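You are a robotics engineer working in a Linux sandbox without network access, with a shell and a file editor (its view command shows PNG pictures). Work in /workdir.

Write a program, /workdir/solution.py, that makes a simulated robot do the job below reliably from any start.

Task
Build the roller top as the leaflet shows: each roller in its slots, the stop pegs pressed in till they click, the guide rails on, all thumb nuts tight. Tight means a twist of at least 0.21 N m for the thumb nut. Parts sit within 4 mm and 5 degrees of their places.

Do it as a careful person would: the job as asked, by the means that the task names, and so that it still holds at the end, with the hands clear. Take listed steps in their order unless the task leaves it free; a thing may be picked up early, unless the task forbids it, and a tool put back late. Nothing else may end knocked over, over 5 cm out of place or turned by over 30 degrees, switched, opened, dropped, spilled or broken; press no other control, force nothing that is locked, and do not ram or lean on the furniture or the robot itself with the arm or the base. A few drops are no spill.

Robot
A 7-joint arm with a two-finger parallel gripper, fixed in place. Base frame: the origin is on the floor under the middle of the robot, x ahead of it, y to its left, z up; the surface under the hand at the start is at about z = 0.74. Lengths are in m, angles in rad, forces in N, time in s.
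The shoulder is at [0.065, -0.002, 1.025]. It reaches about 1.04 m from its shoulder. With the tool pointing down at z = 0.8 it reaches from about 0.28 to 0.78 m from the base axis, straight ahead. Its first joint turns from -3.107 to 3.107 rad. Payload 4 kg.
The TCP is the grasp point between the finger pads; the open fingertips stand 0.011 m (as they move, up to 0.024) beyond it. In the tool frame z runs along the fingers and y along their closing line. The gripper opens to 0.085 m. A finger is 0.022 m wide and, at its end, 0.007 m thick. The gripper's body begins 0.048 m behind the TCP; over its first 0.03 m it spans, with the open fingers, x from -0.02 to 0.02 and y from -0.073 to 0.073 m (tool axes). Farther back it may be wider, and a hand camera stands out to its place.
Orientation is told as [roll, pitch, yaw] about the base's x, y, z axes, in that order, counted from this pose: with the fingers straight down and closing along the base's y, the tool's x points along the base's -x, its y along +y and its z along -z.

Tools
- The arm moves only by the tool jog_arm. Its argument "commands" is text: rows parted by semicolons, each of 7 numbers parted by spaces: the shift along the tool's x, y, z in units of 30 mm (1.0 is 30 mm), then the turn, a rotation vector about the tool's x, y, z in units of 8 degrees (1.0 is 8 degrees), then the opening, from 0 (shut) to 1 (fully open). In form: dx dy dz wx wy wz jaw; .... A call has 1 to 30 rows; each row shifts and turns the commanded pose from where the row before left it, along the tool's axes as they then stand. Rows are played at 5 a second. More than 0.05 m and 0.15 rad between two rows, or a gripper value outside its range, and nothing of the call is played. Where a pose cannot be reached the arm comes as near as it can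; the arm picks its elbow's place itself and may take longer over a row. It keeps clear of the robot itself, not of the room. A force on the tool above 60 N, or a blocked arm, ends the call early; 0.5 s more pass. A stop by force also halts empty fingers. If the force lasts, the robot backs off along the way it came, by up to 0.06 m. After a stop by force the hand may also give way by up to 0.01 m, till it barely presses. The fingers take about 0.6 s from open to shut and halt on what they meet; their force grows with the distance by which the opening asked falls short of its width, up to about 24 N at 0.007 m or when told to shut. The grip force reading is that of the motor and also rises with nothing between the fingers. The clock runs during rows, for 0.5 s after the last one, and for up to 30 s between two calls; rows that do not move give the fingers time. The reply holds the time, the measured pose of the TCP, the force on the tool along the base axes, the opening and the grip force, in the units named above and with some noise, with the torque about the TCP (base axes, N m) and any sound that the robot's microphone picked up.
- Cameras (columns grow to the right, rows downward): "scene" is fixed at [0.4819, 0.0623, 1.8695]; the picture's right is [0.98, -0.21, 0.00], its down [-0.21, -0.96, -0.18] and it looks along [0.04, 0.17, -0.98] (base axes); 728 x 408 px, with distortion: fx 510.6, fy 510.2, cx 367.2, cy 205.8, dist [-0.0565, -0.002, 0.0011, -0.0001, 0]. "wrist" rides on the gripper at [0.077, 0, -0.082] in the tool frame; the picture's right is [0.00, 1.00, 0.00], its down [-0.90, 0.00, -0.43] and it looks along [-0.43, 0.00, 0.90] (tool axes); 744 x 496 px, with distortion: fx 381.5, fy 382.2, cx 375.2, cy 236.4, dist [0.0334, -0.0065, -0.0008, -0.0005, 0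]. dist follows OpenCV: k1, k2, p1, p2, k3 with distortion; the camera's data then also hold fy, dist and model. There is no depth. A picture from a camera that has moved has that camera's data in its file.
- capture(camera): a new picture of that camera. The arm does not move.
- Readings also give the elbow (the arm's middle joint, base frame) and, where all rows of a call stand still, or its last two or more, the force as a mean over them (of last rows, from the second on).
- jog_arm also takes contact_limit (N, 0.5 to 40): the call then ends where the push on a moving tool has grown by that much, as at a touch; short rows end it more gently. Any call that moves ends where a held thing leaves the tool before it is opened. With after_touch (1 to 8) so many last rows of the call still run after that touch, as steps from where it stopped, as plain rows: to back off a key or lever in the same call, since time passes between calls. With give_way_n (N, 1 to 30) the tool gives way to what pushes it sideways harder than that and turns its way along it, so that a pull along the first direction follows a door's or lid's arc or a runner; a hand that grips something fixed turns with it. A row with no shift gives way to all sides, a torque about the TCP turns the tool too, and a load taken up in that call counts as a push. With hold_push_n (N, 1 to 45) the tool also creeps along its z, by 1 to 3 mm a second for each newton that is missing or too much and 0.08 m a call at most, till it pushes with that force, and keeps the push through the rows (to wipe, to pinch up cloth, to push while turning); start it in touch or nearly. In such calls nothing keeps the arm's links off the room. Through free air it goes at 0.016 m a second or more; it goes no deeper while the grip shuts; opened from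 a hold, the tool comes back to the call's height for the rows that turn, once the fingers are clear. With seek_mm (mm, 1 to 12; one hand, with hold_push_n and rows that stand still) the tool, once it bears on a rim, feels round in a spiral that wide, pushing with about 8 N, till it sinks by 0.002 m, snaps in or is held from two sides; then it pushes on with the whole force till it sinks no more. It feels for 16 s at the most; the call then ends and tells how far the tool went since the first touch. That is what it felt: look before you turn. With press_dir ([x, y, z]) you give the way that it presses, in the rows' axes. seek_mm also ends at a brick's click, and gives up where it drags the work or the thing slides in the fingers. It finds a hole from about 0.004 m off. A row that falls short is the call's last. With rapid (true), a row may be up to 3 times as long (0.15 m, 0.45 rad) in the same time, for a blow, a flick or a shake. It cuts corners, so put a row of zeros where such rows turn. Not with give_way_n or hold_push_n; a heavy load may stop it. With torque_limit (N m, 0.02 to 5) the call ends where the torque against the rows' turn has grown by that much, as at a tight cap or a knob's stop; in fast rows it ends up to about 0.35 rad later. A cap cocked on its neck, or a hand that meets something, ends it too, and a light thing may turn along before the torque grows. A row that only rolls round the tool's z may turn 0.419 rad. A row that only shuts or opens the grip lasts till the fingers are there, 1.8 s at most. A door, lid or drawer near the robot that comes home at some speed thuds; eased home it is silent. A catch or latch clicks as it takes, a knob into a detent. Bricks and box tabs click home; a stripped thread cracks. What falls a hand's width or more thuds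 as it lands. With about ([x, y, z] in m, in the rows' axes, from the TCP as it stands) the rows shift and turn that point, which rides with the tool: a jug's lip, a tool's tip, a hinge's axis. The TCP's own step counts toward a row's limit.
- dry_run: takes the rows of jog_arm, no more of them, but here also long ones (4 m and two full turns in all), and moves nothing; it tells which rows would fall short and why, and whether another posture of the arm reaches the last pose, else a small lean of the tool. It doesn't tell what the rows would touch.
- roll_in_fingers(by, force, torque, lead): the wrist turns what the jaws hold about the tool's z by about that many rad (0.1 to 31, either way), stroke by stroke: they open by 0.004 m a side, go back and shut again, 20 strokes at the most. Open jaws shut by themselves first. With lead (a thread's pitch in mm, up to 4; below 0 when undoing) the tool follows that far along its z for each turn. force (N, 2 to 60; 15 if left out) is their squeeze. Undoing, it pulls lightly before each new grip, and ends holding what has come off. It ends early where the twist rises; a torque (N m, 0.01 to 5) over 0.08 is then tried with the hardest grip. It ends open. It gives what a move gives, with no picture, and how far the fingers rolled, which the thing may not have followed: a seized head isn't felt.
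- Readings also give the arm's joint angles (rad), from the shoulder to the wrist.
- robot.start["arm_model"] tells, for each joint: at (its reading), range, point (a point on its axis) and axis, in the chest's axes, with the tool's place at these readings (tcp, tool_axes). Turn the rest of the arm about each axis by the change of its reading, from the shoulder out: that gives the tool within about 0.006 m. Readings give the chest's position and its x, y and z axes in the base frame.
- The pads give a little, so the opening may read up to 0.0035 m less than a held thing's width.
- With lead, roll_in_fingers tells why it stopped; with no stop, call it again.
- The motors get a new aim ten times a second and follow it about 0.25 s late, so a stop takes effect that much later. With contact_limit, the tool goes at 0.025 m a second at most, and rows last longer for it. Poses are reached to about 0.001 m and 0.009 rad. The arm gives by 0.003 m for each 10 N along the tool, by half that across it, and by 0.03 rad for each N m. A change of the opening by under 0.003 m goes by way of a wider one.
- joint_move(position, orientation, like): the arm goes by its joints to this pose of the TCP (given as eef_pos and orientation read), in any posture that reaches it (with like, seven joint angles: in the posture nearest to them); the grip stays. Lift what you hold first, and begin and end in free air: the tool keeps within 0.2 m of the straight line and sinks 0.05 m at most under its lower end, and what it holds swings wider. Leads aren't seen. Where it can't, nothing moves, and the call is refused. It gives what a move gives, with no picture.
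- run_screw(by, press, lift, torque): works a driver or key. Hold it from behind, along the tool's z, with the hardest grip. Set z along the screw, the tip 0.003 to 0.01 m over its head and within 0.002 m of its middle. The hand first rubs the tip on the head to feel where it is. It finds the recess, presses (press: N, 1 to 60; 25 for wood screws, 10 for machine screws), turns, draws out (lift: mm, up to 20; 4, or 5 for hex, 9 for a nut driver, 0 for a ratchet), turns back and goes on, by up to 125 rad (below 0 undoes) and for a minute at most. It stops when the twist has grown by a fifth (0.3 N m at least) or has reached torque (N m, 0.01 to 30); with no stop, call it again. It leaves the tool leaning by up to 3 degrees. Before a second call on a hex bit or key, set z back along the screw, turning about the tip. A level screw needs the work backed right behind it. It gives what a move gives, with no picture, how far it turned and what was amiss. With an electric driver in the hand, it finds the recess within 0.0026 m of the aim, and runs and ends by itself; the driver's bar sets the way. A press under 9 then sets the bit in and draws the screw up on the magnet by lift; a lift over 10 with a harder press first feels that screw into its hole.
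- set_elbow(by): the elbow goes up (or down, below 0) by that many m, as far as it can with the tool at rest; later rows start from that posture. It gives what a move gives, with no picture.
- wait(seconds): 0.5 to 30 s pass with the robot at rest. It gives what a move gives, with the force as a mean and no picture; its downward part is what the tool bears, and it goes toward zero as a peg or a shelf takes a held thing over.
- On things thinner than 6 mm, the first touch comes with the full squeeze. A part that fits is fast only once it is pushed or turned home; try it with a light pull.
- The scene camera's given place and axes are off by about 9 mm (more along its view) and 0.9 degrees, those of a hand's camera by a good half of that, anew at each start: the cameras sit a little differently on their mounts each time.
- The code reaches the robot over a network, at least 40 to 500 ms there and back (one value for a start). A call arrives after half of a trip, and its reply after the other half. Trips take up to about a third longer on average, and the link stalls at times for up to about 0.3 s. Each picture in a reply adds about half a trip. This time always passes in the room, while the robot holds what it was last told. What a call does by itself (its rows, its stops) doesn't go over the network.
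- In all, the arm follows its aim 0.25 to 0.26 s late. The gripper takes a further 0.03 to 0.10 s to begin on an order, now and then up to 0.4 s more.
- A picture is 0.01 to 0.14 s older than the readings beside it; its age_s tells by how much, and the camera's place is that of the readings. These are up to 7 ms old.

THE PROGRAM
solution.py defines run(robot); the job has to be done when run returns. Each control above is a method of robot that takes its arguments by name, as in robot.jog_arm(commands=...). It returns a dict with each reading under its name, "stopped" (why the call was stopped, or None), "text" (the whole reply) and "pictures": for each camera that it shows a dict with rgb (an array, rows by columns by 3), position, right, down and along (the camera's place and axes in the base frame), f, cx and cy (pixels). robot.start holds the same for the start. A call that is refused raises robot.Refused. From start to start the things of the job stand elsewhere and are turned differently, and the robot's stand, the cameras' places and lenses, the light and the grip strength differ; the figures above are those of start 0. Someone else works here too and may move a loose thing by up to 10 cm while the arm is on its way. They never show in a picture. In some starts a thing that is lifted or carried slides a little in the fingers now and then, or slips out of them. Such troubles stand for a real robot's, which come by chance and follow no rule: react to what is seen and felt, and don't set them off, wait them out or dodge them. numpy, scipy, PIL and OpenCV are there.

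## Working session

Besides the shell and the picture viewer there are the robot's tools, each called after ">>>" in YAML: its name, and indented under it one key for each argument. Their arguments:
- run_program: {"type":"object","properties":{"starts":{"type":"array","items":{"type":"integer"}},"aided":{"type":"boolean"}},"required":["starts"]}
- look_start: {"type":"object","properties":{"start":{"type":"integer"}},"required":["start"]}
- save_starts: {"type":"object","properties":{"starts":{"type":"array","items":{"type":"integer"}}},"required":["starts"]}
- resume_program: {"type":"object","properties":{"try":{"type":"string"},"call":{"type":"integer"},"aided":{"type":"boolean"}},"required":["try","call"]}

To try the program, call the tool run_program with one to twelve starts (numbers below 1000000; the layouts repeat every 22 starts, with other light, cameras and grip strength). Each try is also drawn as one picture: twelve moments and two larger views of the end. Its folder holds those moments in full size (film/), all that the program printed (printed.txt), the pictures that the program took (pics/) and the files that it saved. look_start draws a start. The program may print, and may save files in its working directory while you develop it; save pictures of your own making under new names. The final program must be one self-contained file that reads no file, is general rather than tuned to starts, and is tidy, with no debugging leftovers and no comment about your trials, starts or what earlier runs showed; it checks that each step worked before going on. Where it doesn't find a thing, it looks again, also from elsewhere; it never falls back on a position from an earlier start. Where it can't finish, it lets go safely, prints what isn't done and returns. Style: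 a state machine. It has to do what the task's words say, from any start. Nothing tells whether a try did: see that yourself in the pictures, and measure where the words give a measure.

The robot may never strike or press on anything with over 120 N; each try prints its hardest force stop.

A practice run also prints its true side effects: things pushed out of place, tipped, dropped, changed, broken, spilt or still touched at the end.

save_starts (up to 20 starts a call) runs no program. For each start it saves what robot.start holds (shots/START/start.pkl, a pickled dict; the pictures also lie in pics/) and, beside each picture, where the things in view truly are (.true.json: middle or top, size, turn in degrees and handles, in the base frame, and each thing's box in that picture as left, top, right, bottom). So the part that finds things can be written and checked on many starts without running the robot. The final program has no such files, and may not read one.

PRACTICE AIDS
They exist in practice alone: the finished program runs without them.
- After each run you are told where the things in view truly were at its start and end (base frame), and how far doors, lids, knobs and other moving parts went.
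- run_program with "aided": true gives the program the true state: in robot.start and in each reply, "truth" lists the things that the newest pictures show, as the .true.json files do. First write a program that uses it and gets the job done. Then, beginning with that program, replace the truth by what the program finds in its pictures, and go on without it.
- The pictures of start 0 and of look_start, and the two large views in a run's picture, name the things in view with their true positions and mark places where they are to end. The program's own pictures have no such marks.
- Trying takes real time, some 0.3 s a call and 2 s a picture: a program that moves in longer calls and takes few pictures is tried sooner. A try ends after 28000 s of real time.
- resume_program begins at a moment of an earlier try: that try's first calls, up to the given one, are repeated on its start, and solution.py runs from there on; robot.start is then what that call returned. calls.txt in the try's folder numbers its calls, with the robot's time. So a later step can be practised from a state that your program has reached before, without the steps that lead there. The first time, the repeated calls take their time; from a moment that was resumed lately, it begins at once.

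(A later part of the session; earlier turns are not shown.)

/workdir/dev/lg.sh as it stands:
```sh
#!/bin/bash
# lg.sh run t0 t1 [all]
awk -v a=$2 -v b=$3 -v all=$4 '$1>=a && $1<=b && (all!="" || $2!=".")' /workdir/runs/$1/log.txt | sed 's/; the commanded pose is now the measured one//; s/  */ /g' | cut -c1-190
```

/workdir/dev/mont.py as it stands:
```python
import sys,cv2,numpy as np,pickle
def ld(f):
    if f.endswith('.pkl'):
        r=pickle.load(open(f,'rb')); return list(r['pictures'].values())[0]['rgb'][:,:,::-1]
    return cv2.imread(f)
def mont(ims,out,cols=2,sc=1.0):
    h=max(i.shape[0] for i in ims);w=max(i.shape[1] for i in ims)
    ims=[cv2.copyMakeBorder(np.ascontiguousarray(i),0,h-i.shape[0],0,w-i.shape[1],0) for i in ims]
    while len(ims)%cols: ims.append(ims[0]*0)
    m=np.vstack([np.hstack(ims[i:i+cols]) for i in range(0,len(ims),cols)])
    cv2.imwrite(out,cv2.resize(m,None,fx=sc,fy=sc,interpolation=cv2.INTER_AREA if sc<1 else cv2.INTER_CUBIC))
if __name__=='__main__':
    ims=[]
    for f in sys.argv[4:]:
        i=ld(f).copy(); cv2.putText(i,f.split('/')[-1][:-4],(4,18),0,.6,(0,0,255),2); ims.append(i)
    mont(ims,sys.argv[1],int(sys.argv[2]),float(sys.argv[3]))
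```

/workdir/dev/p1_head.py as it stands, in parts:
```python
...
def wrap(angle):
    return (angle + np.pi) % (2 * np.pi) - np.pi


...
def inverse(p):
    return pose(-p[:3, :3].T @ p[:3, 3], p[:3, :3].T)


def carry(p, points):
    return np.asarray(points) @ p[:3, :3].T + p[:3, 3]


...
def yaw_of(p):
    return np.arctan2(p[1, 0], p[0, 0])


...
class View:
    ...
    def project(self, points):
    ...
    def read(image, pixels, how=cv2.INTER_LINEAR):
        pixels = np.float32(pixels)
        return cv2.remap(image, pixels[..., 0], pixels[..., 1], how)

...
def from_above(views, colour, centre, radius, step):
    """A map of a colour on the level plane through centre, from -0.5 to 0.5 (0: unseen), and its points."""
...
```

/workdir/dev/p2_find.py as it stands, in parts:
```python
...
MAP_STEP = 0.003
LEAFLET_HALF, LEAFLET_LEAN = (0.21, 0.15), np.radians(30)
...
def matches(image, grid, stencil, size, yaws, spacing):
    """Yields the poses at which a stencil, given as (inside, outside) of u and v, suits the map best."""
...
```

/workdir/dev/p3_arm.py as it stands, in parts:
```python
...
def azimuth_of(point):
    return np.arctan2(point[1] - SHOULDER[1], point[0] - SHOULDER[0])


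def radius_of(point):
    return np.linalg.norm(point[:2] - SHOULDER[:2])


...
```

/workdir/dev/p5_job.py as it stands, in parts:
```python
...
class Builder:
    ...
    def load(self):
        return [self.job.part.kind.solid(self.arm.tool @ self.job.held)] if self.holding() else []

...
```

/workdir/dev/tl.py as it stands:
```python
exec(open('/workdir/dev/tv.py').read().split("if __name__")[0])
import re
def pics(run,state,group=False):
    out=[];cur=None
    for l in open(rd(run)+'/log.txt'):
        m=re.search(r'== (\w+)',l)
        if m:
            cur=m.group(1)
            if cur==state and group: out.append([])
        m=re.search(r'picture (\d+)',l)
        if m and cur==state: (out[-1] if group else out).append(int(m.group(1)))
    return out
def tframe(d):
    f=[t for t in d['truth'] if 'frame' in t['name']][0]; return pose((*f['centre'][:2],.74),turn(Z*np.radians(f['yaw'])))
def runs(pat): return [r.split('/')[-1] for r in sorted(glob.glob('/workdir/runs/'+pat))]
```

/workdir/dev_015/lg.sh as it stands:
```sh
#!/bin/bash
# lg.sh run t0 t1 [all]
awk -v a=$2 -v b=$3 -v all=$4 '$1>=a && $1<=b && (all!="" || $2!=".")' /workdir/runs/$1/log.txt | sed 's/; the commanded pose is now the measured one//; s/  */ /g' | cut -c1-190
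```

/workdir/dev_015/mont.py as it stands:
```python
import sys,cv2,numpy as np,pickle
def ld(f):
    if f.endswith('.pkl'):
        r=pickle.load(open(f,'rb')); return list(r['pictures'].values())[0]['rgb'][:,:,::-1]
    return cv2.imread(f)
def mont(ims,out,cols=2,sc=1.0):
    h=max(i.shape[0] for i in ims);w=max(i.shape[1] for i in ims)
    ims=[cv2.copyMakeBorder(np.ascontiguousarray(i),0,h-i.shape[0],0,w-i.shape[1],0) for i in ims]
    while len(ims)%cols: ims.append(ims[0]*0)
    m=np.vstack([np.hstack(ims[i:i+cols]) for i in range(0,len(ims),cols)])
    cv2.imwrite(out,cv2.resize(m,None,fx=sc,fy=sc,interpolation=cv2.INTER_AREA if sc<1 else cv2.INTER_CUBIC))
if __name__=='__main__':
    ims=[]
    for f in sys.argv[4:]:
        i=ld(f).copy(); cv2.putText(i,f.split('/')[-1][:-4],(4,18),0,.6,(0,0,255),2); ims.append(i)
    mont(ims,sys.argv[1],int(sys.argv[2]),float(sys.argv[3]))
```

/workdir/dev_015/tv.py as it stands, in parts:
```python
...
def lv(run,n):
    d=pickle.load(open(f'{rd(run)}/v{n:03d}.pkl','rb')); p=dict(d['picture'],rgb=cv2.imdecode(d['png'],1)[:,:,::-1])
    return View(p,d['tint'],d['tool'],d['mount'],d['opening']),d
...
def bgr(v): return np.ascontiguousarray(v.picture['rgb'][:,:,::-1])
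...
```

```bash
cd /workdir && python3 dev/tv.py 2 1 017_start137:46,47,55,56,82,83; python3 - <<'E'
exec(open('/workdir/dev/tl.py').read())
for n in (46,55,82,91):
    v,d=lv('017_start137',n)
    print(n,[(t['name'],np.round(t['centre'],4),t.get('yaw'),t.get('size')) for t in d['truth'] if 'rail' in t['name'] or 'nut' in t['name']])
E
```

```text
46 [('guide rail', array([0.4 , 0.08, 0.75]), -45.0, [0.34, 0.016, 0.016]), ('guide rail', array([0.4 , 0.12, 0.75]), -45.0, [0.34, 0.016, 0.016]), ('thumb nut', array([0.34, 0.28, 0.75]), -3.0, [0.028, 0.028, 0.017]), ('thumb nut', array([0.06, 0.47, 0.75]), 100.0, [0.028, 0.028, 0.017]), ('thumb nut', array([0.36, 0.05, 0.75]), -137.0, [0.028, 0.028, 0.017]), ('thumb nut', array([0.41, 0.2 , 0.75]), -78.0, [0.028, 0.028, 0.017])]
55 [('guide rail', array([0.4 , 0.08, 0.75]), -45.0, [0.34, 0.016, 0.016]), ('guide rail', array([0.4 , 0.12, 0.75]), -45.0, [0.34, 0.016, 0.016]), ('thumb nut', array([0.34, 0.28, 0.75]), -3.0, [0.028, 0.028, 0.017]), ('thumb nut', array([0.06, 0.47, 0.75]), 100.0, [0.028, 0.028, 0.017]), ('thumb nut', array([0.36, 0.05, 0.75]), -137.0, [0.028, 0.028, 0.017]), ('thumb nut', array([0.41, 0.2 , 0.75]), -78.0, [0.028, 0.028, 0.017])]
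82 [('guide rail', array([0.4 , 0.08, 0.75]), -45.0, [0.34, 0.016, 0.016]), ('guide rail', array([0.4 , 0.12, 0.75]), -45.0, [0.34, 0.016, 0.016]), ('thumb nut', array([0.34, 0.28, 0.75]), -3.0, [0.028, 0.028, 0.017]), ('thumb nut', array([0.06, 0.47, 0.75]), 100.0, [0.028, 0.028, 0.017]), ('thumb nut', array([0.36, 0.05, 0.75]), -137.0, [0.028, 0.028, 0.017]), ('thumb nut', array([0.41, 0.2 , 0.75]), -78.0, [0.028, 0.028, 0.017])]
91 [('guide rail', array([0.4 , 0.07, 0.75]), -45.0, [0.34, 0.016, 0.016]), ('guide rail', array([0.4 , 0.12, 0.75]), -45.0, [0.34, 0.016, 0.016]), ('thumb nut', array([0.34, 0.28, 0.75]), -3.0, [0.028, 0.028, 0.017]), ('thumb nut', array([0.06, 0.47, 0.75]), 100.0, [0.028, 0.028, 0.017]), ('thumb nut', array([0.36, 0.05, 0.75]), -137.0, [0.028, 0.028, 0.017]), ('thumb nut', array([0.41, 0.2 , 0.75]), -78.0, [0.028, 0.028, 0.017])]
```

View /workdir/dev/v/a.png

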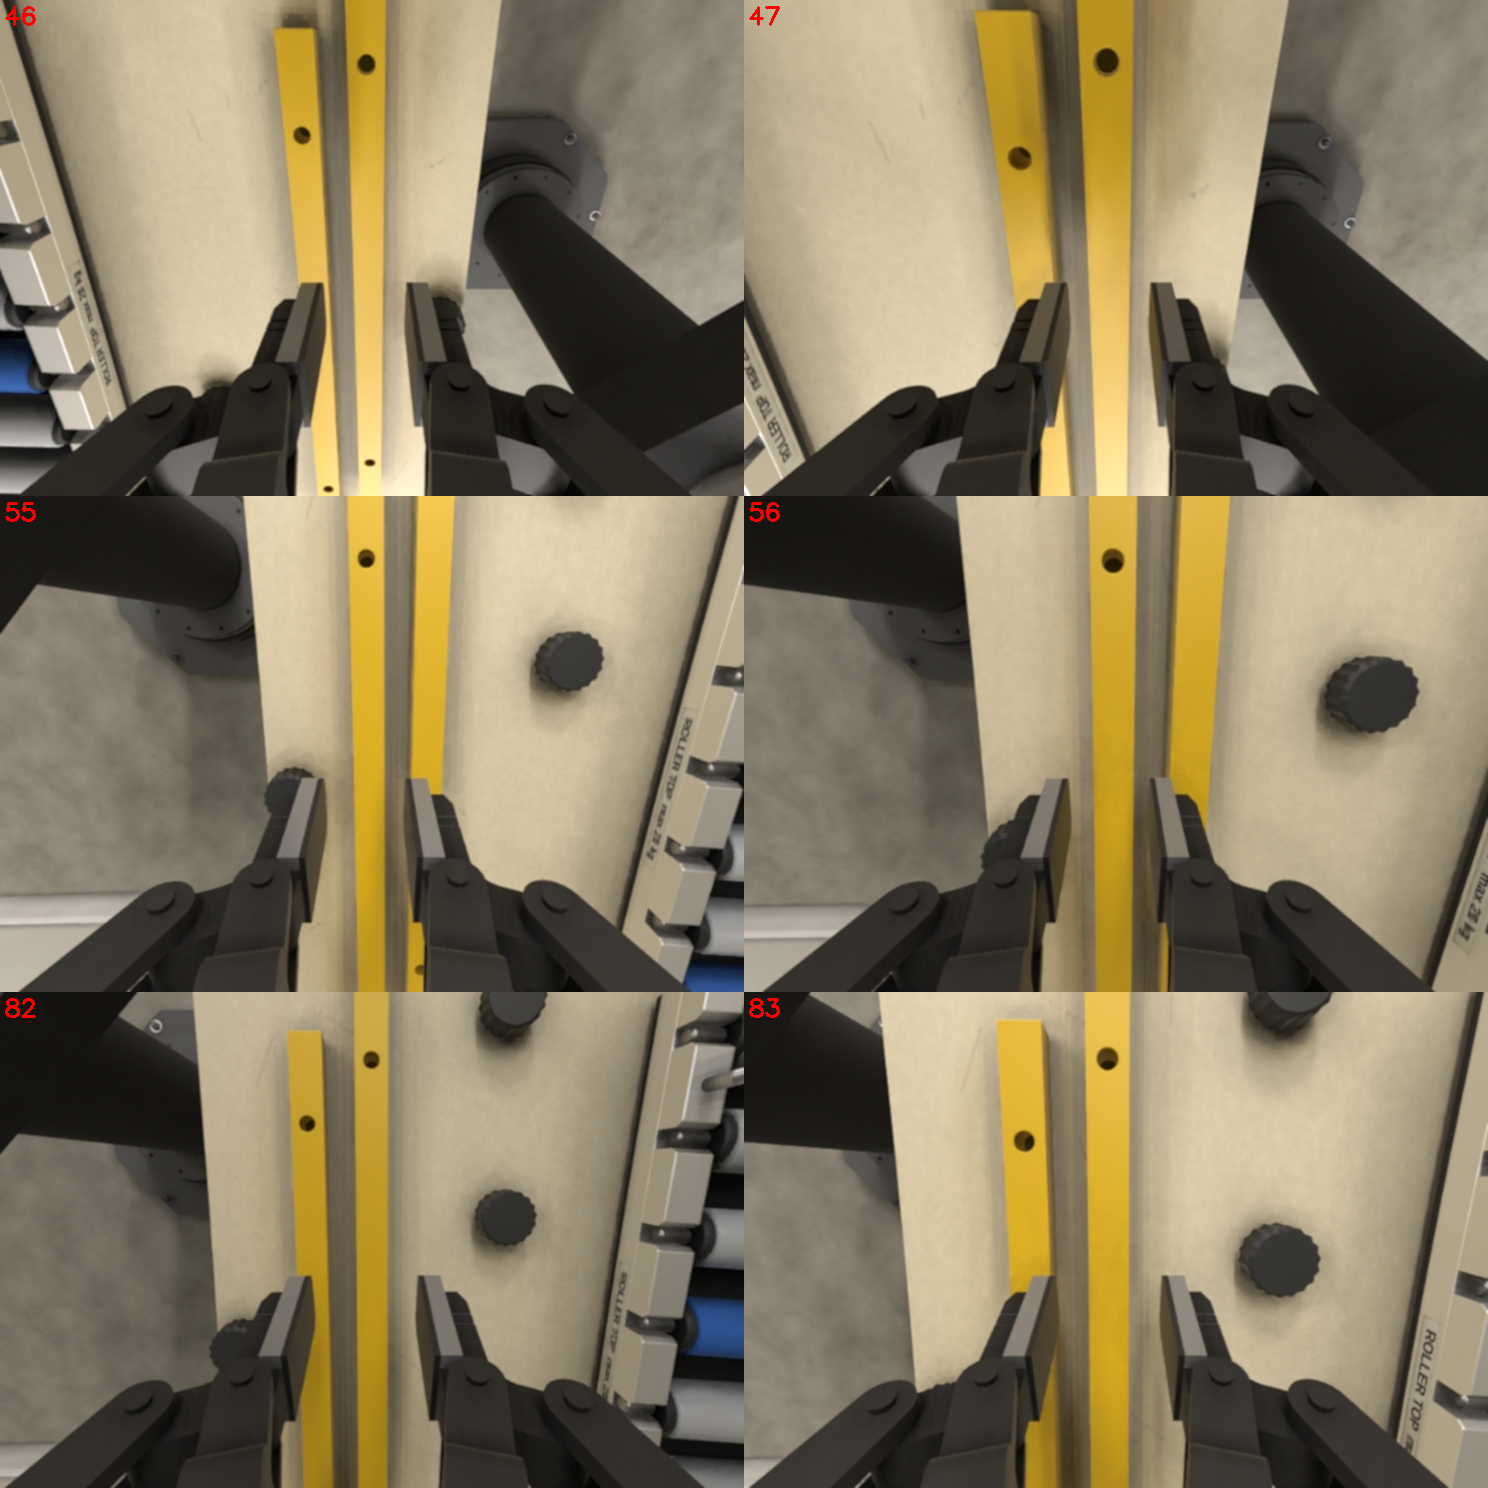

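```bash
cd /workdir && dev/lg.sh 017_start133 40 110 | grep -v picture | grep "nut\|found\|==" | head -60; echo ...; dev/lg.sh 017_start133 530 610 | grep -v "picture" | head -60
```

```text
 50.0 cand thumb nut 0.9774 0.9 63 [0.5008 -0.1756 0.7484]
 50.0 cand thumb nut 0.9376 0.9021 129 [0.5835 -0.1693 0.747]
 50.0 cand thumb nut 0.91 0.5857 41 [0.68 -0.6647 0.7484]
 50.0 cand thumb nut 0.8322 0.9108 143 [0.6261 -0.0695 0.7474]
 50.0 found (2 5 2 2 4) (2 5 2 2 4) 0
 64.9 found (2 5 2 2 4) (2 5 2 2 4) 0
 76.9 found (2 5 2 2 4) (2 5 2 2 4) 0
 88.7 found (2 5 2 2 4) (2 5 2 2 4) 0
 98.0 found (2 5 2 2 4) (2 5 2 2 4) 0
 106.8 found (2 5 2 2 4) (2 5 2 2 4) 0
...
 534.2 frame (0.8684 0.8638 0.8614) 1855 [0.6784 -0.1509 -0 0 -0 -0.0288]
 534.2 seat the left wall 0.7282 217 0.7926 [0.036 0.3173 -0.8862 1.07 -0.9764 0.3346]
 534.2 seat the right wall 0.8565 179 0.5559 [-0.4263 -0.6173 -0.9059 0.5577 -0.5082 -0.7745]
 534.2 == CHOOSE None
 534.2 job thumb nut the front left stud 2.40 [-0.8207 0.8965 0.7682 0.0353 0.6 0] 0.046 [-0.9953 0.6934 0.8183 -1.31 0.6 -0]
 534.2 == PICK (thumb nut the front left stud)
 543.2 part 0.3286 23 [2.67 5.92 -0.0581 -0 0 -0] (true-est [-99.70 488.80 -0.4] 73.00 0)
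 543.2 TROUBLE the thumb nut is not where it was
 543.2 == RECOVER (thumb nut the front left stud)
 545.5 == SURVEY None
 565.4 frame (0.9173 0.9173 0.9182) 3228 [0.6804 0.197 -0 0 0 1.90]
 565.4 cand thumb nut 0.9848 0.8873 63 [0.5011 -0.1751 0.7484]
 565.4 cand thumb nut 0.9179 0.8521 121 [0.5838 -0.169 0.7467]
 565.4 cand thumb nut 0.8685 0.7101 49 [0.7115 -0.7118 0.7484]
 565.4 cand thumb nut 0.861 0.9114 144 [0.6263 -0.0693 0.7474]
 565.4 found (0 0 0 0 4) (0 0 0 0 4) 0
 565.4 == CHOOSE None
 565.4 job thumb nut the front left stud 0.38 [-0.1217 0.5705 0.7651 -1.19 -0 -0] 0.046 [-1.01 0.697 0.8162 -1.30 0 0]
 565.4 == PICK (thumb nut the front left stud)
 584.7 part 0.8714 61 [-0.3993 -0.6951 -0.0473 -0 -0 -0] (true-est [0.1 -0 0.6] -105.00 0)
 587.4 part 0.75 51 [-0.3687 -0.15 -0.0232 -0 0 -0] (true-est [0.5 0.1 0.6] -105.00 0)
 594.9 == ALIGN (thumb nut the front left stud)
 600.9 held True 0.9487 37 [-0.1558 0.1838 0.1507 0.2501 4.85 -0.0024] (true-est [0 -0.4 1.30] -163.00 0)
 600.9 held False 0.9487 37 [-0.346 0.1639 0.5649 1.36 9.91 -0.028] (true-est [-0.1 -0.6 1.70] -163.00 0)
 600.9 frame (0.7575 0.7592 0.7579) 453 [-1.03 -0.7303 -0 0 -0 -2.35]
 600.9 == PLACE (thumb nut the front left stud)
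 607.0 gap True 9.61
```

```bash
cd /workdir && dev/lg.sh 017_start133 1230 1345 | head -120 | cut -c1-140; echo; dev/lg.sh 017_start138 935 1010 | head -60 | cut -c1-140
```

```text
1230.0 picture 94
1232.9 picture 95
1237.9 picture 96
1237.9 frame (0.9285 0.9293 0.9282) 3586 [0.0936 0.0643 -0 0 0 1.66]
1237.9 cand thumb nut 0.8649 0.6812 47 [0.7115 -0.712 0.7484]
1237.9 found (0 0 0 0 1) (0 0 0 0 1) 0
1237.9 == CHOOSE None
1237.9 TROUBLE no thumb nut is found within reach
1237.9 == RECOVER None
1249.7 == SURVEY None
1252.0 picture 97
1257.0 picture 98
1259.9 picture 99
1265.3 picture 100
1265.3 frame (0.9289 0.9294 0.9294) 3555 [0.024 0.038 -0 -0 0 -0.5688]
1265.3 cand thumb nut 0.7579 0.8194 59 [0.5053 -0.0521 0.7486]
1265.3 found (0 0 0 0 1) (0 0 0 0 1) 1
1265.3 == CHOOSE None
1265.3 job thumb nut the rear right stud 0.5564 [-0.1165 0.4483 0.7663 1.43 0 -0] 0.046 [-0.6098 0.5305 0.8162 1.44 0 0]
1265.3 == PICK (thumb nut the rear right stud)
1281.2 picture 101
1281.2 part 0.8261 57 [-1.88 -0.1209 -0.0617 0 -0 -0] (true-est [0.6 -0.8 -0.5] -28.00 0)
1284.2 picture 102
1284.2 part 0.08696 6 [-2.22 3.14 -0.0103 -0 -0 0] (true-est [-24.20 -59.90 -0.5] -27.00 0)
1284.2 TROUBLE the thumb nut is not where it was
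1284.2 == RECOVER (thumb nut the rear right stud)
1286.6 == SURVEY None
1286.6 elbow (0.2883 -0.172 1.33) (-0.623 0.752 -0.805 1.79 0.691 0.897 0.808)
1286.6 -> (0.286 -0.076 1.37) (-0.3 0.613 -0.274 1.81 0.239 0.752 1.21)
1294.2 picture 103
1299.4 picture 104
1302.5 picture 105
1307.5 picture 106
1307.5 frame (0.9288 0.9285 0.9288) 3585 [-0.1313 -0.0194 -0 0 0 1.23]
1307.5 cand thumb nut 0.9106 0.8529 58 [0.4783 -0.1088 0.7485]
1307.5 found (0 0 0 0 1) (0 0 0 0 1) 0
1307.5 == CHOOSE None
1307.5 job thumb nut the rear right stud 0.5631 [-0.2544 0.4322 0.7662 1.30 -0 -0] 0.046 [-0.6101 0.5302 0.8162 1.44 -0 0]
1307.5 == PICK (thumb nut the rear right stud)
1325.6 picture 107
1325.6 part 0.8116 56 [-1.37 0.07 -0.0359 0 -0 -0] (true-est [0.1 -0.3 -0.5] -27.00 0)
1328.4 picture 108
1328.4 part 0.8382 57 [0.2348 -0.1571 -0.1488 0 -0 -0] (true-est [-0.1 -0.1 -0.3] -27.00 0)
1337.6 == ALIGN (thumb nut the rear right stud)
1341.5 picture 109
1341.5 held True 0.8718 34 [0.6271 0.2778 0.5404 0.0236 8.50 0.0003] (true-est [-0.8 -0.2 0.1] -39.00 0)
1341.5 held False 0.8974 35 [-0.4804 0.1403 2.38 0.9148 11.08 0.0376] (true-est [0 0.6 2.00] -39.00 0)
1341.5 frame (0.8526 0.8601 0.8604) 451 [-1.02 -0.0888 -0 -0 0 -2.57]
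1341.5 == PLACE (thumb nut the rear right stud)

 937.5 == CHOOSE None
 937.5 job thumb nut the front left stud 0.9118 [0.6896 0.3757 0.7671 -1.74 0.1 -0] 0.046 [0.4179 0.7265 0.8172 -1.08 0.1 0]
 937.5 == PICK (thumb nut the front left stud)
 937.5 elbow (0.3947 0.0489 1.28) (0.169 0.934 -1.06 1.57 0.874 1.17 -1.28)
 937.5 -> (0.2878 0.1305 1.35) (0.552 0.682 -0.297 1.58 0.243 0.911 -0.794)
 945.0 picture 61
 945.0 part 0.8696 60 [1.36 -1.62 -0.104 -0 -0 -0] (true-est [-0.1 0.1 -0.4] -137.00 0)
 947.9 picture 62
 947.9 part 0 0 [0 0 0 0 0 0] (true-est [76.90 38.10 -0.4] -132.00 0)
 947.9 TROUBLE the thumb nut is not where it was
 947.9 == RECOVER (thumb nut the front left stud)
 950.3 == SURVEY None
 957.0 picture 63
 962.6 picture 64
 965.7 picture 65
 971.0 picture 66
 971.0 frame (0.8905 0.892 0.8905) 3547 [-1.83 0.9321 0 -0 -0 5.24]
 971.0 cand thumb nut 0.965 0.8229 79 [0.4279 0.2748 0.7486]
 971.0 found (0 0 0 0 1) (0 0 0 0 1) 1
 971.0 == CHOOSE None
 971.0 job thumb nut the front left stud 0.745 [0.6391 0.4579 0.7673 0.6699 0.1 -0] 0.046 [0.4178 0.7249 0.8172 0.4958 0.1 0]
 971.0 == PICK (thumb nut the front left stud)
 987.4 picture 67
 987.4 part 0.8116 56 [0.4476 0.2882 -0.1037 0 -0 -0] (true-est [0.6 -1.10 -0.5] -132.00 0)
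 990.3 picture 68
 990.3 part 0.8551 59 [0.3481 -0.046 -0.2559 0 -0 -0] (true-est [0.3 -1.00 -0.3] -132.00 0)
 997.9 == ALIGN (thumb nut the front left stud)
1002.1 picture 69
1002.1 held True 0.7692 30 [0.03 0.4159 -0.1064 0.2204 1.05 0.0484] (true-est [-0.3 0.3 0.7] -154.00 1)
1002.1 held False 0.7692 30 [0.3334 0.4473 -0.4735 0.3192 4.83 0.067] (true-est [-0.5 0.1 0.3] -154.00 1)
1002.1 frame (0.9224 0.9207 0.9208) 535 [1.33 -1.47 -0 0 0 -0.8226]
1002.1 == PLACE (thumb nut the front left stud)
1008.7 gap True 5.37
```

```bash
cd /workdir && python3 - <<'E'
exec(open('/workdir/dev/tl.py').read())
ims=[]
for n in (93,94,95,96):
    v,d=lv('017_start133',n); im=bgr(v)
    for p,c in (((0.7115,-0.712,0.7484),(0,0,255)),((0.5053,-0.0521,0.7486),(0,255,0)),((0.68,-0.6647,0.7484),(255,0,255))):
        cv2.circle(im,tuple(np.int32(v.project(np.array(p)))),18,c,2)
    ims.append(im)
mont(ims,'/workdir/dev/v/a.png',2,1)
import json
rs=[]
for s in range(22):
    T=json.load(open(glob.glob(f'/workdir/shots/{s}/pics/*scene.true.json')[0]))
    T=T if isinstance(T,list) else T.get('things',T)
    fr=[t for t in T if 'frame' in t['name']][0]
    P=[t for t in T if t['name'] in K]
    r=[radius_of(np.array(t['centre'])) for t in P]; df=[np.linalg.norm(np.array(t['centre'][:2])-fr['centre'][:2]) for t in P]
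    rs.append((min(r),max(r),max(df),radius_of(np.array(fr['centre']))))
    if s==0: print(set(t['name'] for t in T))
print(np.array(rs).T)
E
```

```text
{'plain roller', 'guide rail', 'brake roller', 'stop peg', 'thumb nut', 'roller frame'}
[[0.41 0.4  0.36 0.39 0.36 0.31 0.38 0.26 0.4  0.41 0.4  0.29 0.39 0.48 0.31 0.36 0.39 0.4  0.37 0.3  0.4  0.4 ]
 [0.86 0.72 0.77 0.79 0.77 0.78 0.78 0.7  0.85 0.79 0.78 0.81 0.73 0.84 0.79 0.78 0.88 0.82 0.78 0.67 0.83 0.81]
 [0.47 0.43 0.49 0.44 0.51 0.55 0.52 0.45 0.56 0.55 0.47 0.49 0.44 0.48 0.51 0.51 0.5  0.53 0.44 0.44 0.45 0.49]
 [0.66 0.6  0.55 0.57 0.59 0.56 0.61 0.51 0.6  0.62 0.62 0.55 0.59 0.65 0.52 0.63 0.61 0.6  0.59 0.6  0.6  0.62]]
```

View /workdir/dev/v/a.png

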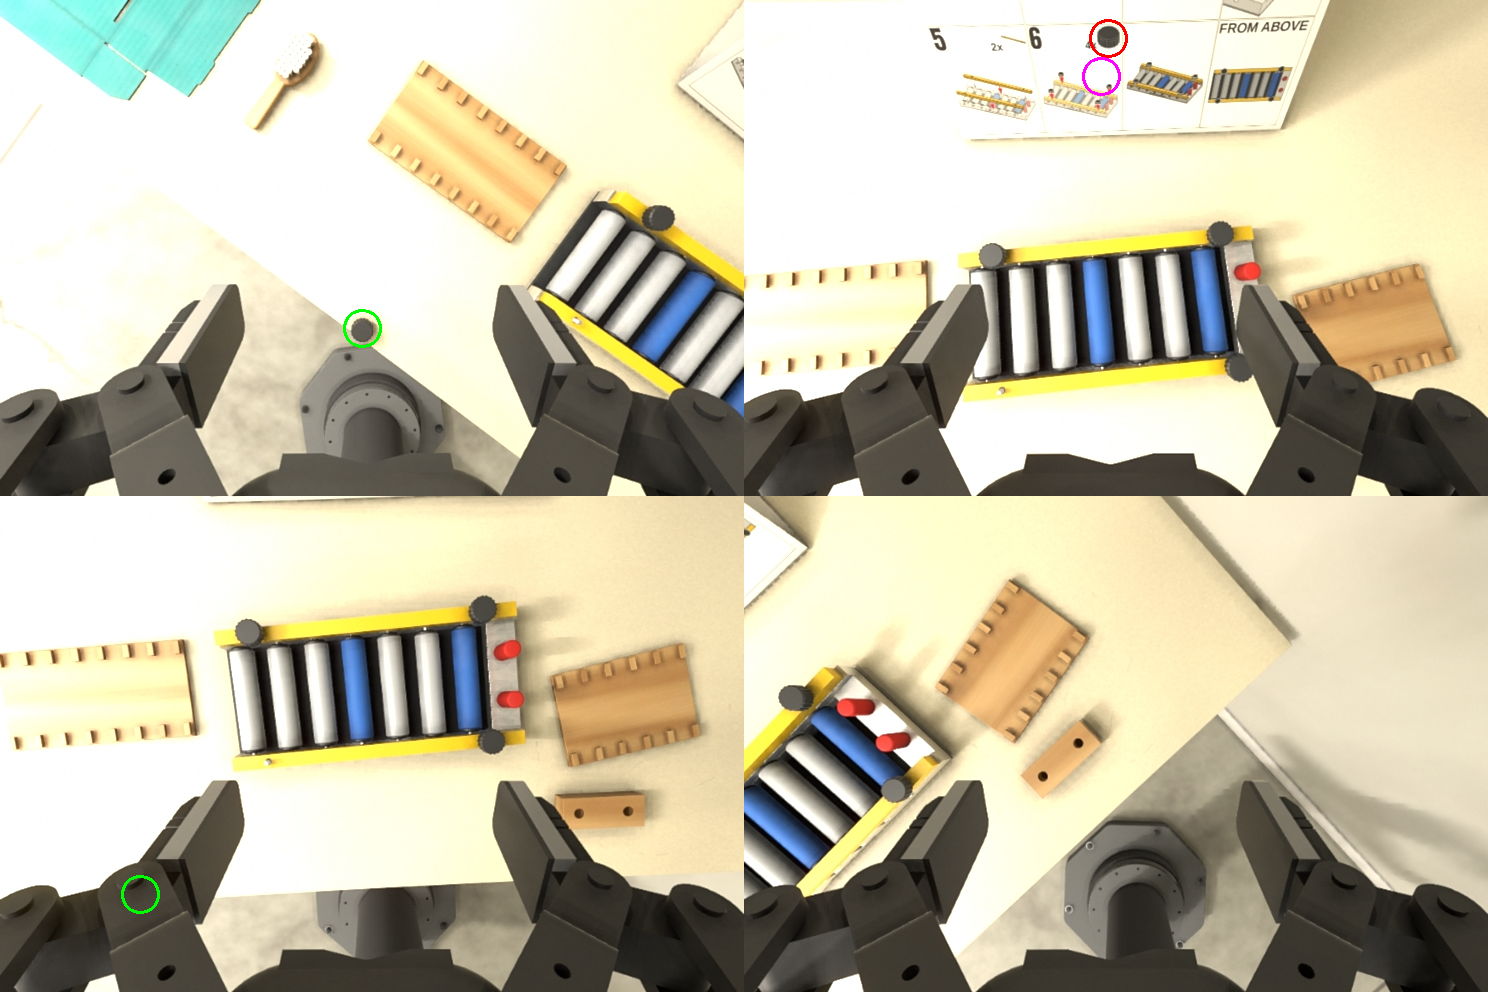

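```bash
cd /workdir && cat > dev/t11.py <<'E'
exec(open('/workdir/dev/tl.py').read())
def cands(views, frame, colour="paper"):
    def stencil(u, v):
        inside = (np.abs(u) < LEAFLET_HALF[0] - 0.01) & (v > 0) & (v < 0.03)
        return inside, 1.0 * (np.abs(u) < LEAFLET_HALF[0]) * (v < 0) * (v > -0.012) + \
            1.0 * (np.abs(np.abs(u) - LEAFLET_HALF[0] - 0.035) < 0.025) * (v > 0) * (v < 0.03)
    image, grid = from_above(views, colour, frame[:3, 3], 0.55, MAP_STEP)
    yaws = azimuth_of(frame[:3, 3]) - np.pi / 2 + np.linspace(-1, 1, 50)
    out=[]
    for score, place in itertools.islice(matches(image, grid, stencil, 0.28, yaws, (0.3, 0.03)), 6):
        along, across, _ = carry(inverse(frame), place[:3, 3])
        if abs(along) < 0.24 and 0.11 < abs(across) < 0.34 and radius_of(place[:3, 3]) > radius_of(frame[:3, 3]):
            out.append((round(float(score),2),round(along*np.sign(across),3),round(abs(across),3),round(np.degrees(wrap(2*(yaw_of(place)-yaw_of(frame)))/2)),round(radius_of(place[:3,3]),2)))
    return out
for r in runs('015*')+runs('017*')[2:]:
    g=pics(r,'SURVEY',True)
    if not g: continue
    vs=[lv(r,n) for n in g[0][:4]]
    fr=tframe(vs[1][1])
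    print(r,cands([v for v,d in vs],fr)[:2],flush=True)
E
python3 dev/t11.py; dev/lg.sh 017_start142 0 105 | grep -v picture
```

```text
015_start123 [(0.43, np.float64(0.087), np.float64(0.182), 4, np.float64(0.85))]
015_start124 [(0.79, np.float64(-0.099), np.float64(0.135), -4, np.float64(0.64)), (0.39, np.float64(-0.079), np.float64(0.194), -2, np.float64(0.7))]
015_start125 [(0.56, np.float64(0.115), np.float64(0.145), -1, np.float64(0.81)), (0.4, np.float64(0.084), np.float64(0.19), -20, np.float64(0.84))]
015_start126 [(0.64, np.float64(0.0), np.float64(0.155), 13, np.float64(0.77)), (0.36, np.float64(-0.057), np.float64(0.188), -4, np.float64(0.79))]
015_start127 [(0.41, np.float64(0.035), np.float64(0.22), -4, np.float64(0.83))]
015_start128 [(0.66, np.float64(-0.106), np.float64(0.164), -3, np.float64(0.73)), (0.32, np.float64(-0.161), np.float64(0.228), -24, np.float64(0.79))]
015_start129 [(0.65, np.float64(-0.041), np.float64(0.137), -1, np.float64(0.73)), (0.32, np.float64(-0.056), np.float64(0.17), -15, np.float64(0.77))]
015_start130 [(0.47, np.float64(-0.124), np.float64(0.173), 16, np.float64(0.78))]
015_start131 [(0.42, np.float64(0.032), np.float64(0.197), -2, np.float64(0.82))]
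015_start132 [(0.41, np.float64(0.049), np.float64(0.159), -3, np.float64(0.83)), (0.35, np.float64(0.044), np.float64(0.201), -22, np.float64(0.86))]
015_start133 [(0.31, np.float64(0.025), np.float64(0.251), -7, np.float64(0.85))]
017_start134 [(0.9, np.float64(-0.091), np.float64(0.169), 3, np.float64(0.7)), (0.49, np.float64(-0.074), np.float64(0.24), 5, np.float64(0.77))]
017_start135 [(0.69, np.float64(0.069), np.float64(0.195), 5, np.float64(0.78)), (0.45, np.float64(0.019), np.float64(0.234), -11, np.float64(0.8))]
017_start136 [(0.55, np.float64(0.022), np.float64(0.146), 12, np.float64(0.74)), (0.36, np.float64(-0.049), np.float64(0.175), -5, np.float64(0.77))]
017_start137 [(0.66, np.float64(-0.049), np.float64(0.157), -2, np.float64(0.71)), (0.36, np.float64(-0.129), np.float64(0.202), -18, np.float64(0.75))]
017_start138 [(0.65, np.float64(0.01), np.float64(0.151), -13, np.float64(0.75)), (0.36, np.float64(-0.061), np.float64(0.218), -29, np.float64(0.8))]
017_start139 [(0.55, np.float64(0.03), np.float64(0.163), 6, np.float64(0.67)), (0.36, np.float64(-0.047), np.float64(0.194), -10, np.float64(0.7))]
017_start140 [(0.61, np.float64(-0.036), np.float64(0.195), 3, np.float64(0.79)), (0.35, np.float64(-0.137), np.float64(0.248), -18, np.float64(0.83))]
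017_start141 [(0.33, np.float64(0.064), np.float64(0.19), -6, np.float64(0.82)), (0.31, np.float64(0.002), np.float64(0.247), -24, np.float64(0.86))]
017_start142 [(0.53, np.float64(0.124), np.float64(0.119), -9, np.float64(0.77)), (0.38, np.float64(0.08), np.float64(0.168), -25, np.float64(0.8))]
017_start143 [(0.62, np.float64(-0.059), np.float64(0.164), 12, np.float64(0.71)), (0.32, np.float64(-0.147), np.float64(0.192), -4, np.float64(0.73))]
 0.0 == FIND_FRAME None
 0.0 elbow (0.2221 -0.0805 1.40) (-0.431 0.456 -1.05 1.41 0.393 1.50 2.54)
 0.0 -> (0.1977 -0.0475 1.42) (-0.267 0.361 -0.735 1.42 0.241 1.46 2.68)
 9.1 frame? ((0.6047 257) (0.8284 333))
 9.1 == CALIBRATE None
 14.4 cal 0.8832 121
 18.5 cal 0.3733 81
 23.7 cal 0.3693 65
 27.1 cal 0.8085 152
 27.1 TROUBLE the roller frame is not where it was
 27.1 == RECOVER None
 28.7 == FIND_FRAME None
 28.7 elbow (0.3863 0.0248 1.29) (0.101 0.895 -0.812 1.48 0.178 0.794 1.17)
 28.7 -> (0.3206 0.1145 1.33) (0.431 0.744 -0.18 1.50 -0.492 0.859 1.67)
 35.2 frame? ((0.6042 261) (0.818 346))
 35.2 == CALIBRATE None
 40.8 cal 0.8841 122
 44.8 cal 0.3692 79
 50.1 cal 0.3721 64
 53.7 cal 0.8245 155
 53.7 TROUBLE the roller frame is not where it was
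 53.7 == RECOVER None
 55.3 == FIND_FRAME None
 59.5 frame? ((0.593 255) (0.8152 344))
 59.5 == CALIBRATE None
 64.2 cal 0.8986 124
 68.2 cal 0.4259 92
 73.4 cal 0.3779 65
 76.8 cal 0.8449 158
 76.8 TROUBLE the roller frame is not where it was
 76.8 == RECOVER None
 78.4 == FIND_FRAME None
 78.4 elbow (0.3631 0.0474 1.31) (0.176 0.84 -0.644 1.49 -0.028 0.789 1.32)
 78.4 -> (0.3212 0.111 1.33) (0.422 0.747 -0.19 1.50 -0.483 0.859 1.67)
 84.4 frame? ((0.5953 256) (0.8132 344))
 84.4 == CALIBRATE None
 89.6 cal 0.8768 121
 93.7 cal 0.8295 146
 99.0 cal 0.7366 137
 102.6 cal 0.827 153
 102.6 calibrated 0.8022 [-5.99 -8.14 14.90 0.17 -2.09 -2.62] [0.5219 0.4098 0.74] -0.6225
 102.6 == SURVEY None
```

```bash
cd /workdir && dev/lg.sh 017_start138 176 206 all | cut -c1-170; echo; dev/lg.sh 017_start140 98 125 all| cut -c1-170; echo; dev/lg.sh 017_start141 270 296 all| cut -c1-170; echo; dev/lg.sh 017_start143 135 160 all| cut -c1-170
```

```text
 177.2 . [0.737 0.1179 0.7711] e [0.1 -0.4 0 -2.60 -0.3 4.00] F [-0 0.2 0.1] T [0.01 -0.04 0.01] o 0.0276 42.80 
 179.7 . {'contact_limit': 8} [0.736 0.1178 0.8076] e [-0.9 -0.5 1.50 -2.60 -0.3 4.00] F [-0.3 -0.2 -0.9] T [-0.02 -0.01 0.01] o 0.0276 42.60 
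 179.7 == ALIGN (plain roller slot 2)
 184.4 . [0.495 0.379 0.8427] e [-0.6 -0.9 -0.6 -3.60 0.3 1.50] F [-0.2 -0 -1.00] T [0.02 0.02 0.01] o 0.0276 43.10 
 184.4 picture 23
 184.4 held True 0.8036 45 [0.1401 0.1471 -0.4314 0.0057 -2.94 10.05] (true-est [-0.5 -0.3 -0.8] -38.00 90)
 184.4 held False 0.7857 44 [0.2203 0.1448 -0.5518 0.052 -1.02 9.98] (true-est [-0.5 -0.4 -0.9] -38.00 90)
 184.4 frame (0.8633 0.8669 0.8669) 240 [0.6266 0.0737 -0 -0 -0 -0.0471]
 184.4 == PLACE (plain roller slot 2)
 187.8 . [0.4957 0.3791 0.7918] e [-0.3 -0.9 -1.10 -0.6 -5.80 -1.50] F [0.9 1.10 -1.70] T [0.02 -0.03 -0.03] o 0.0276 42.70 
 190.0 . {'contact_limit': 3.5} [0.4953 0.3795 0.7798] e [-0.6 -0.3 13.20 -2.10 -3.20 -1.20] F [0.7 1.80 -2.10] T [0.04 -0.05 -0.01] o 0.0276 43.20 stopped in row 6: the 
 190.0 gap True 4.90
 190.0 TROUBLE the plain roller did not go into slot 2
 190.0 == RECOVER (plain roller slot 2)
 192.7 . {'contact_limit': 8} [0.4955 0.379 0.8208] e [0.2 -0.5 1.00 -0 -0 2.00] F [-0.2 0.5 -0.4] T [-0.01 0 0.03] o 0.0276 43.10 
 192.7 == ALIGN (plain roller slot 2)
 195.1 . [0.4967 0.3793 0.8432] e [0.7 -0.7 0.3 0.1 5.00 0.5] F [-0 0.1 -1.00] T [0.01 0.01 0.05] o 0.0276 43.10 
 195.1 picture 24
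 195.1 held True 0.8036 45 [0.0775 -0.0259 -0.1333 -0.0034 1.12 -0.6715] (true-est [-1.20 -0.8 -0.4] -38.00 90)
 195.1 held False 0.7857 44 [0.1197 -0.0225 -0.1992 -0.0017 2.28 -0.9648] (true-est [-1.20 -0.8 -0.5] -38.00 90)
 195.1 frame (0.7544 0.7518 0.7544) 212 [-0.0452 -0.2302 -0 -0 -0 -0.5141]
 195.1 == PLACE (plain roller slot 2)
 198.4 . [0.4969 0.3792 0.7934] e [0.9 -0.5 0.6 1.00 4.30 1.60] F [0.1 -0.3 -1.20] T [0.02 0.01 0] o 0.0276 42.80 
 201.1 . {'contact_limit': 3.5} [0.4963 0.3794 0.7748] e [0.1 -0.2 7.90 0.7 3.20 -2.80] F [-1.00 -0.1 0] T [-0.1 0.1 -0.1] o 0.0276 42.90 stopped in row 8: the force on t
 201.1 gap True 0.03264
 202.4 . [0.496 0.3785 0.775] e [-0.3 -0.9 0.2 0 0 0] F [-0.5 -0.2 -0.1] T [-0.03 0.01 0.01] o 0.0332 0.1 
 204.1 . [0.4963 0.3789 0.8104] e [-0.2 -0.5 0.6 -1.20 -1.60 2.00] F [0.1 0.3 0.6] T [0.02 0 -0.02] o 0.0332 0.2 
 204.1 == CHOOSE None
 204.1 job plain roller slot 1 0.8688 [1.23 0.6201 0.7805 -0.2256 -0 -0] 0.046 [0.7921 0.5722 0.7757 0.1154 -0 0]
 204.1 == PICK (plain roller slot 1)

 99.2 . [0.3613 0.5639 0.7723] e [0.8 0.7 1.20 -1.10 1.10 4.90] F [-0.1 -0 0.2] T [-0.02 0 -0.01] o 0.0277 26.10 
 101.4 . {'contact_limit': 8} [0.3605 0.5637 0.806] e [0 0.5 -0.1 -1.10 1.10 4.90] F [-0.5 -0.7 -1.80] T [-0.01 -0.02 0.01] o 0.0277 25.70 
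 101.4 == ALIGN (brake roller slot 7)
 106.1 . [0.6347 0.297 0.844] e [-0.5 1.80 -0.5 -3.20 -2.60 3.90] F [0.1 -0.2 -0.8] T [-0.05 0.01 0.03] o 0.0277 25.60 
 106.1 picture 15
 106.1 held True 0.9538 62 [0.4085 0.0997 0.1902 0.0122 3.87 6.45] (true-est [-0.5 -0.4 0.7] -36.00 90)
 106.1 held False 0.9538 62 [0.4154 0.1003 0.2222 -0.0166 4.47 6.49] (true-est [-0.5 -0.5 0.8] -36.00 90)
 106.1 frame (0.8057 0.7986 0.8021) 228 [0.1153 -0.3203 -0 0 0 -0.0521]
 106.1 == PLACE (brake roller slot 7)
 108.5 . [0.6355 0.2943 0.7943] e [0.5 -0.4 -0.4 -0 -4.90 -2.50] F [-0.7 0.2 -0.7] T [-0.01 0 0.01] o 0.0277 25.30 
 110.3 . {'contact_limit': 3.5} [0.6357 0.2947 0.7845] e [0.6 0.1 15.90 -0 -3.70 -1.90] F [0.1 0 -0.8] T [-0.01 0.02 0.03] o 0.0277 26.00 stopped in row 6: the force on t
 110.3 gap True 7.76
 110.3 TROUBLE the brake roller did not go into slot 7
 110.3 == RECOVER (brake roller slot 7)
 112.7 . {'contact_limit': 8} [0.6359 0.2947 0.8248] e [0.2 0 0.3 0 0 0] F [-0.6 -0.2 -1.60] T [0 -0.04 0.01] o 0.0277 26.20 
 112.7 == ALIGN (brake roller slot 7)
 114.7 . [0.6357 0.2948 0.8437] e [0.7 0.1 -1.00 1.10 1.70 -2.50] F [0 -0.2 -1.00] T [0.01 -0.01 0.02] o 0.0277 25.50 
 114.7 picture 16
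 114.7 held True 0.9385 61 [-0.0016 0.0079 0.0263 -0.0048 1.30 -0.7954] (true-est [-0.4 -0.3 0.1] -36.00 90)
 114.7 held False 0.9385 61 [0.002 0.0091 0.0271 -0.003 1.37 -0.8003] (true-est [-0.4 -0.3 0.1] -36.00 90)
 114.7 frame (0.8475 0.8475 0.8475) 239 [0.0263 0.1124 -0 0 -0 -0.3972]
 114.7 == PLACE (brake roller slot 7)
 117.2 . [0.6345 0.296 0.7926] e [-0.5 1.20 -2.20 2.10 0.9 -1.30] F [0 -0.3 -2.20] T [0 -0.02 0.02] o 0.0277 26.20 
 118.2 . [0.6348 0.2948 0.7955] e [-0.2 0 0.7 2.10 0.9 -1.30] F [-0.6 0 -0.8] T [0.02 0 -0.03] o 0.0277 26.20 
 120.6 . {'contact_limit': 3.5} [0.6344 0.2937 0.7764] e [-0.5 -1.10 7.50 3.80 0.3 6.00] F [-1.40 -0.5 0.2] T [0.07 -0.07 -0.01] o 0.0277 26.10 stopped in row 9: the forc
 120.6 gap True -0.3645
 121.6 . [0.6343 0.2957 0.7764] e [-0.1 2.00 0 -5.80 0.5 2.00] F [-2.70 1.10 -0.3] T [0.02 0.06 -0.03] o 0.0322 0.1 
 122.8 . [0.6353 0.2929 0.8117] e [0.7 -0.9 0.3 -8.60 0 -1.00] F [0 0.7 -0.5] T [-0.02 0.02 0.01] o 0.0322 0.1 
 122.8 == INSPECT None

 271.0 . {'contact_limit': 8} [0.3397 0.6274 0.8049] e [0.2 0.9 -1.00 -5.30 0.8 -4.40] F [-0.2 0 -0.7] T [0.01 -0.01 0.01] o 0.0278 30.50 
 271.0 == ALIGN (plain roller slot 5)
 275.6 . [0.5696 0.3638 0.8422] e [1.10 1.60 -0.9 -2.80 -0.1 -0.6] F [0.3 -0.2 -1.20] T [-0.01 0 -0.02] o 0.0278 30.20 
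 275.6 picture 32
 275.6 held True 0.7586 44 [0.6135 0.202 0.2301 -0.0085 7.19 -2.90] (true-est [-0.5 -0.4 0.1] -42.00 90)
 275.6 held False 0.7586 44 [0.6234 0.2034 0.2349 -0.0077 7.75 -2.95] (true-est [-0.5 -0.4 0.1] -42.00 90)
 275.6 frame (0.7692 0.7692 0.7692) 490 [0.1171 -0.0276 -0 0 0 -0.0396]
 275.6 == PLACE (plain roller slot 5)
 279.5 . [0.5673 0.3617 0.7922] e [-0.8 -0.2 -1.10 0.2 -0.1 2.30] F [1.90 0.6 -0.8] T [0.06 -0.05 0.02] o 0.0278 30.90 
 281.1 . {'contact_limit': 3.5} [0.5678 0.361 0.789] e [-0.1 -0.9 21.90 0.1 -0.1 -0.2] F [0.8 1.20 -1.90] T [0.04 -0.01 -0.02] o 0.0278 30.50 stopped in row 3: the force 
 281.1 gap True 13.66
 281.1 TROUBLE the plain roller did not go into slot 5
 281.1 == RECOVER (plain roller slot 5)
 283.8 . {'contact_limit': 8} [0.5669 0.3612 0.8298] e [-0.9 0.2 0.8 -1.50 1.40 2.00] F [-0.7 0.1 -1.50] T [-0.02 -0.03 -0.03] o 0.0278 30.50 
 283.8 == ALIGN (plain roller slot 5)
 285.9 . [0.5679 0.3609 0.8441] e [-0.2 -1.00 0.8 -1.30 1.20 2.30] F [-0.1 -0 -0.9] T [-0.02 -0.01 -0.01] o 0.0278 30.70 
 285.9 picture 33
 285.9 held True 0.7414 43 [-0.0003 0.0173 -0.069 0.0043 -0.4616 0.8657] (true-est [-0.8 -0.4 0.2] -42.00 89)
 285.9 held False 0.7414 43 [0.0092 0.0161 -0.087 0.0051 -0.3709 0.944] (true-est [-0.8 -0.4 0.2] -42.00 89)
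 285.9 frame (0.778 0.778 0.778) 494 [0.0975 -0.0607 -0 0 0 -0.0007]
 285.9 == PLACE (plain roller slot 5)
 289.7 . [0.5668 0.3622 0.7929] e [-1.30 0.3 -0.4 -0.2 0.2 1.50] F [0.6 0.5 -0.9] T [0.04 0 0] o 0.0278 30.60 
 291.0 . [0.5668 0.3621 0.7933] e [-1.30 0.2 0 -0.2 0.2 -0.5] F [-0.8 0.4 -0.3] T [0 -0.03 0.02] o 0.0278 31.10 
 292.3 . [0.5678 0.3616 0.7934] e [-0.3 -0.3 0.1 -1.60 1.50 -0.5] F [0.1 0.3 -0.4] T [0.03 0.02 -0.02] o 0.0278 30.70 
 294.8 . {'contact_limit': 3.5} [0.5688 0.3616 0.7757] e [0.7 -0.2 8.40 -1.20 1.10 -0.4] F [-0.4 -0.7 -0.8] T [0 0.01 -0.04] o 0.0278 30.60 stopped in row 8: the force on
 294.8 gap True 0.4266

 136.4 . {'contact_limit': 8} [0.8645 -0.0184 0.8106] e [0.9 0.4 0.1 -1.50 -1.20 -0.7] F [-0.5 0.2 -1.80] T [0.04 -0.02 -0.02] o 0.028 29.00 
 136.4 == ALIGN (plain roller slot 2)
 141.9 . [0.4887 0.3096 0.8496] e [-0.6 0.4 1.20 5.70 2.10 3.00] F [-0.3 0.2 -0.9] T [-0.02 0.02 0] o 0.028 29.10 
 141.9 picture 22
 141.9 held True 0.8085 38 [-0.0712 -0.0208 -0.2386 0.3802 -1.43 -1.25] (true-est [1.00 0.9 0.6] -53.00 90)
 141.9 held False 0.8667 39 [0.1079 -0.0151 -0.8618 0.5032 -8.19 -1.63] (true-est [1.10 1.00 0] -53.00 90)
 141.9 frame (0.8655 0.8655 0.8655) 148 [-0.1435 -0.487 -0 -0 -0 -0.3017]
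 141.9 == PLACE (plain roller slot 2)
 144.2 . [0.4902 0.3093 0.7986] e [0.9 0.5 0.4 4.50 3.00 -4.50] F [1.10 -0.2 -1.30] T [0 0.01 -0.01] o 0.028 29.10 
 145.2 . {'contact_limit': 3.5} [0.4902 0.3097 0.7981] e [0.6 0.8 25.80 3.40 2.20 -1.40] F [-0.6 0.2 -1.10] T [0.01 -0.01 -0.02] o 0.028 28.70 stopped in row 2: the force
 145.2 gap True 17.86
 145.2 TROUBLE the plain roller did not go into slot 2
 145.2 == RECOVER (plain roller slot 2)
 147.6 . {'contact_limit': 8} [0.4905 0.309 0.839] e [0.3 -0.7 0.9 0 0 0] F [0.6 0.1 -0.5] T [-0.05 0.04 -0.02] o 0.028 28.50 
 147.6 == ALIGN (plain roller slot 2)
 149.4 . [0.4894 0.3079 0.8495] e [0.1 -0.9 1.30 -4.00 -2.20 6.70] F [-0.2 0 -1.20] T [-0.02 0.03 0.04] o 0.028 28.20 
 149.4 picture 23
 149.4 held True 0.8298 39 [0.1374 0.0236 -0.2128 0.2617 1.54 -0.8573] (true-est [0.2 0.8 0.5] -53.00 90)
 149.4 held False 0.8444 38 [0.1013 0.0269 -0.6171 0.2181 5.89 -0.7253] (true-est [0.4 0.9 0.2] -53.00 90)
 149.4 frame (0.9064 0.9064 0.9181) 155 [0.151 0.3125 -0 -0 -0 1.50]
 149.4 == PLACE (plain roller slot 2)
 151.7 . [0.4883 0.3089 0.7989] e [-1.10 -0.2 0.9 -3.30 -3.60 6.10] F [-0.7 1.00 -0.9] T [0.02 -0.03 0] o 0.028 28.60 
 154.0 . {'contact_limit': 3.5} [0.4894 0.3087 0.7797] e [0.3 -0.3 7.50 -2.50 -2.70 2.60] F [-1.00 0.7 -0.1] T [0 0.05 -0.04] o 0.028 28.60 stopped in row 9: the force on
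 154.0 gap True -0.3044
 155.0 . [0.4895 0.3087 0.7797] e [0.1 0 0 0 0 0] F [-0.1 0.3 -0.2] T [0.03 0.02 0.01] o 0.0324 0.1 
 156.1 . [0.4728 0.2973 0.8087] e [-0.8 0.5 0.1 0 0 0] F [0.1 -0.3 0.5] T [-0.01 0.02 -0.02] o 0.0324 0 
 156.1 == CHOOSE None
 156.1 job plain roller slot 6 0.9892 [0.0702 0.7094 0.7703 0.9851 -0 -0] 0.046 [0.3116 0.5718 0.7757 0.3382 -0 0]
 156.1 == PICK (plain roller slot 6)
 156.1 elbow (0.3227 0.0547 1.35) (0.234 0.703 -0.518 2.22 -0.688 -0.428 0.841)
 156.1 -> (0.2909 0.0991 1.36) (0.436 0.644 -0.23 2.23 -0.312 -0.333 0.401)
```

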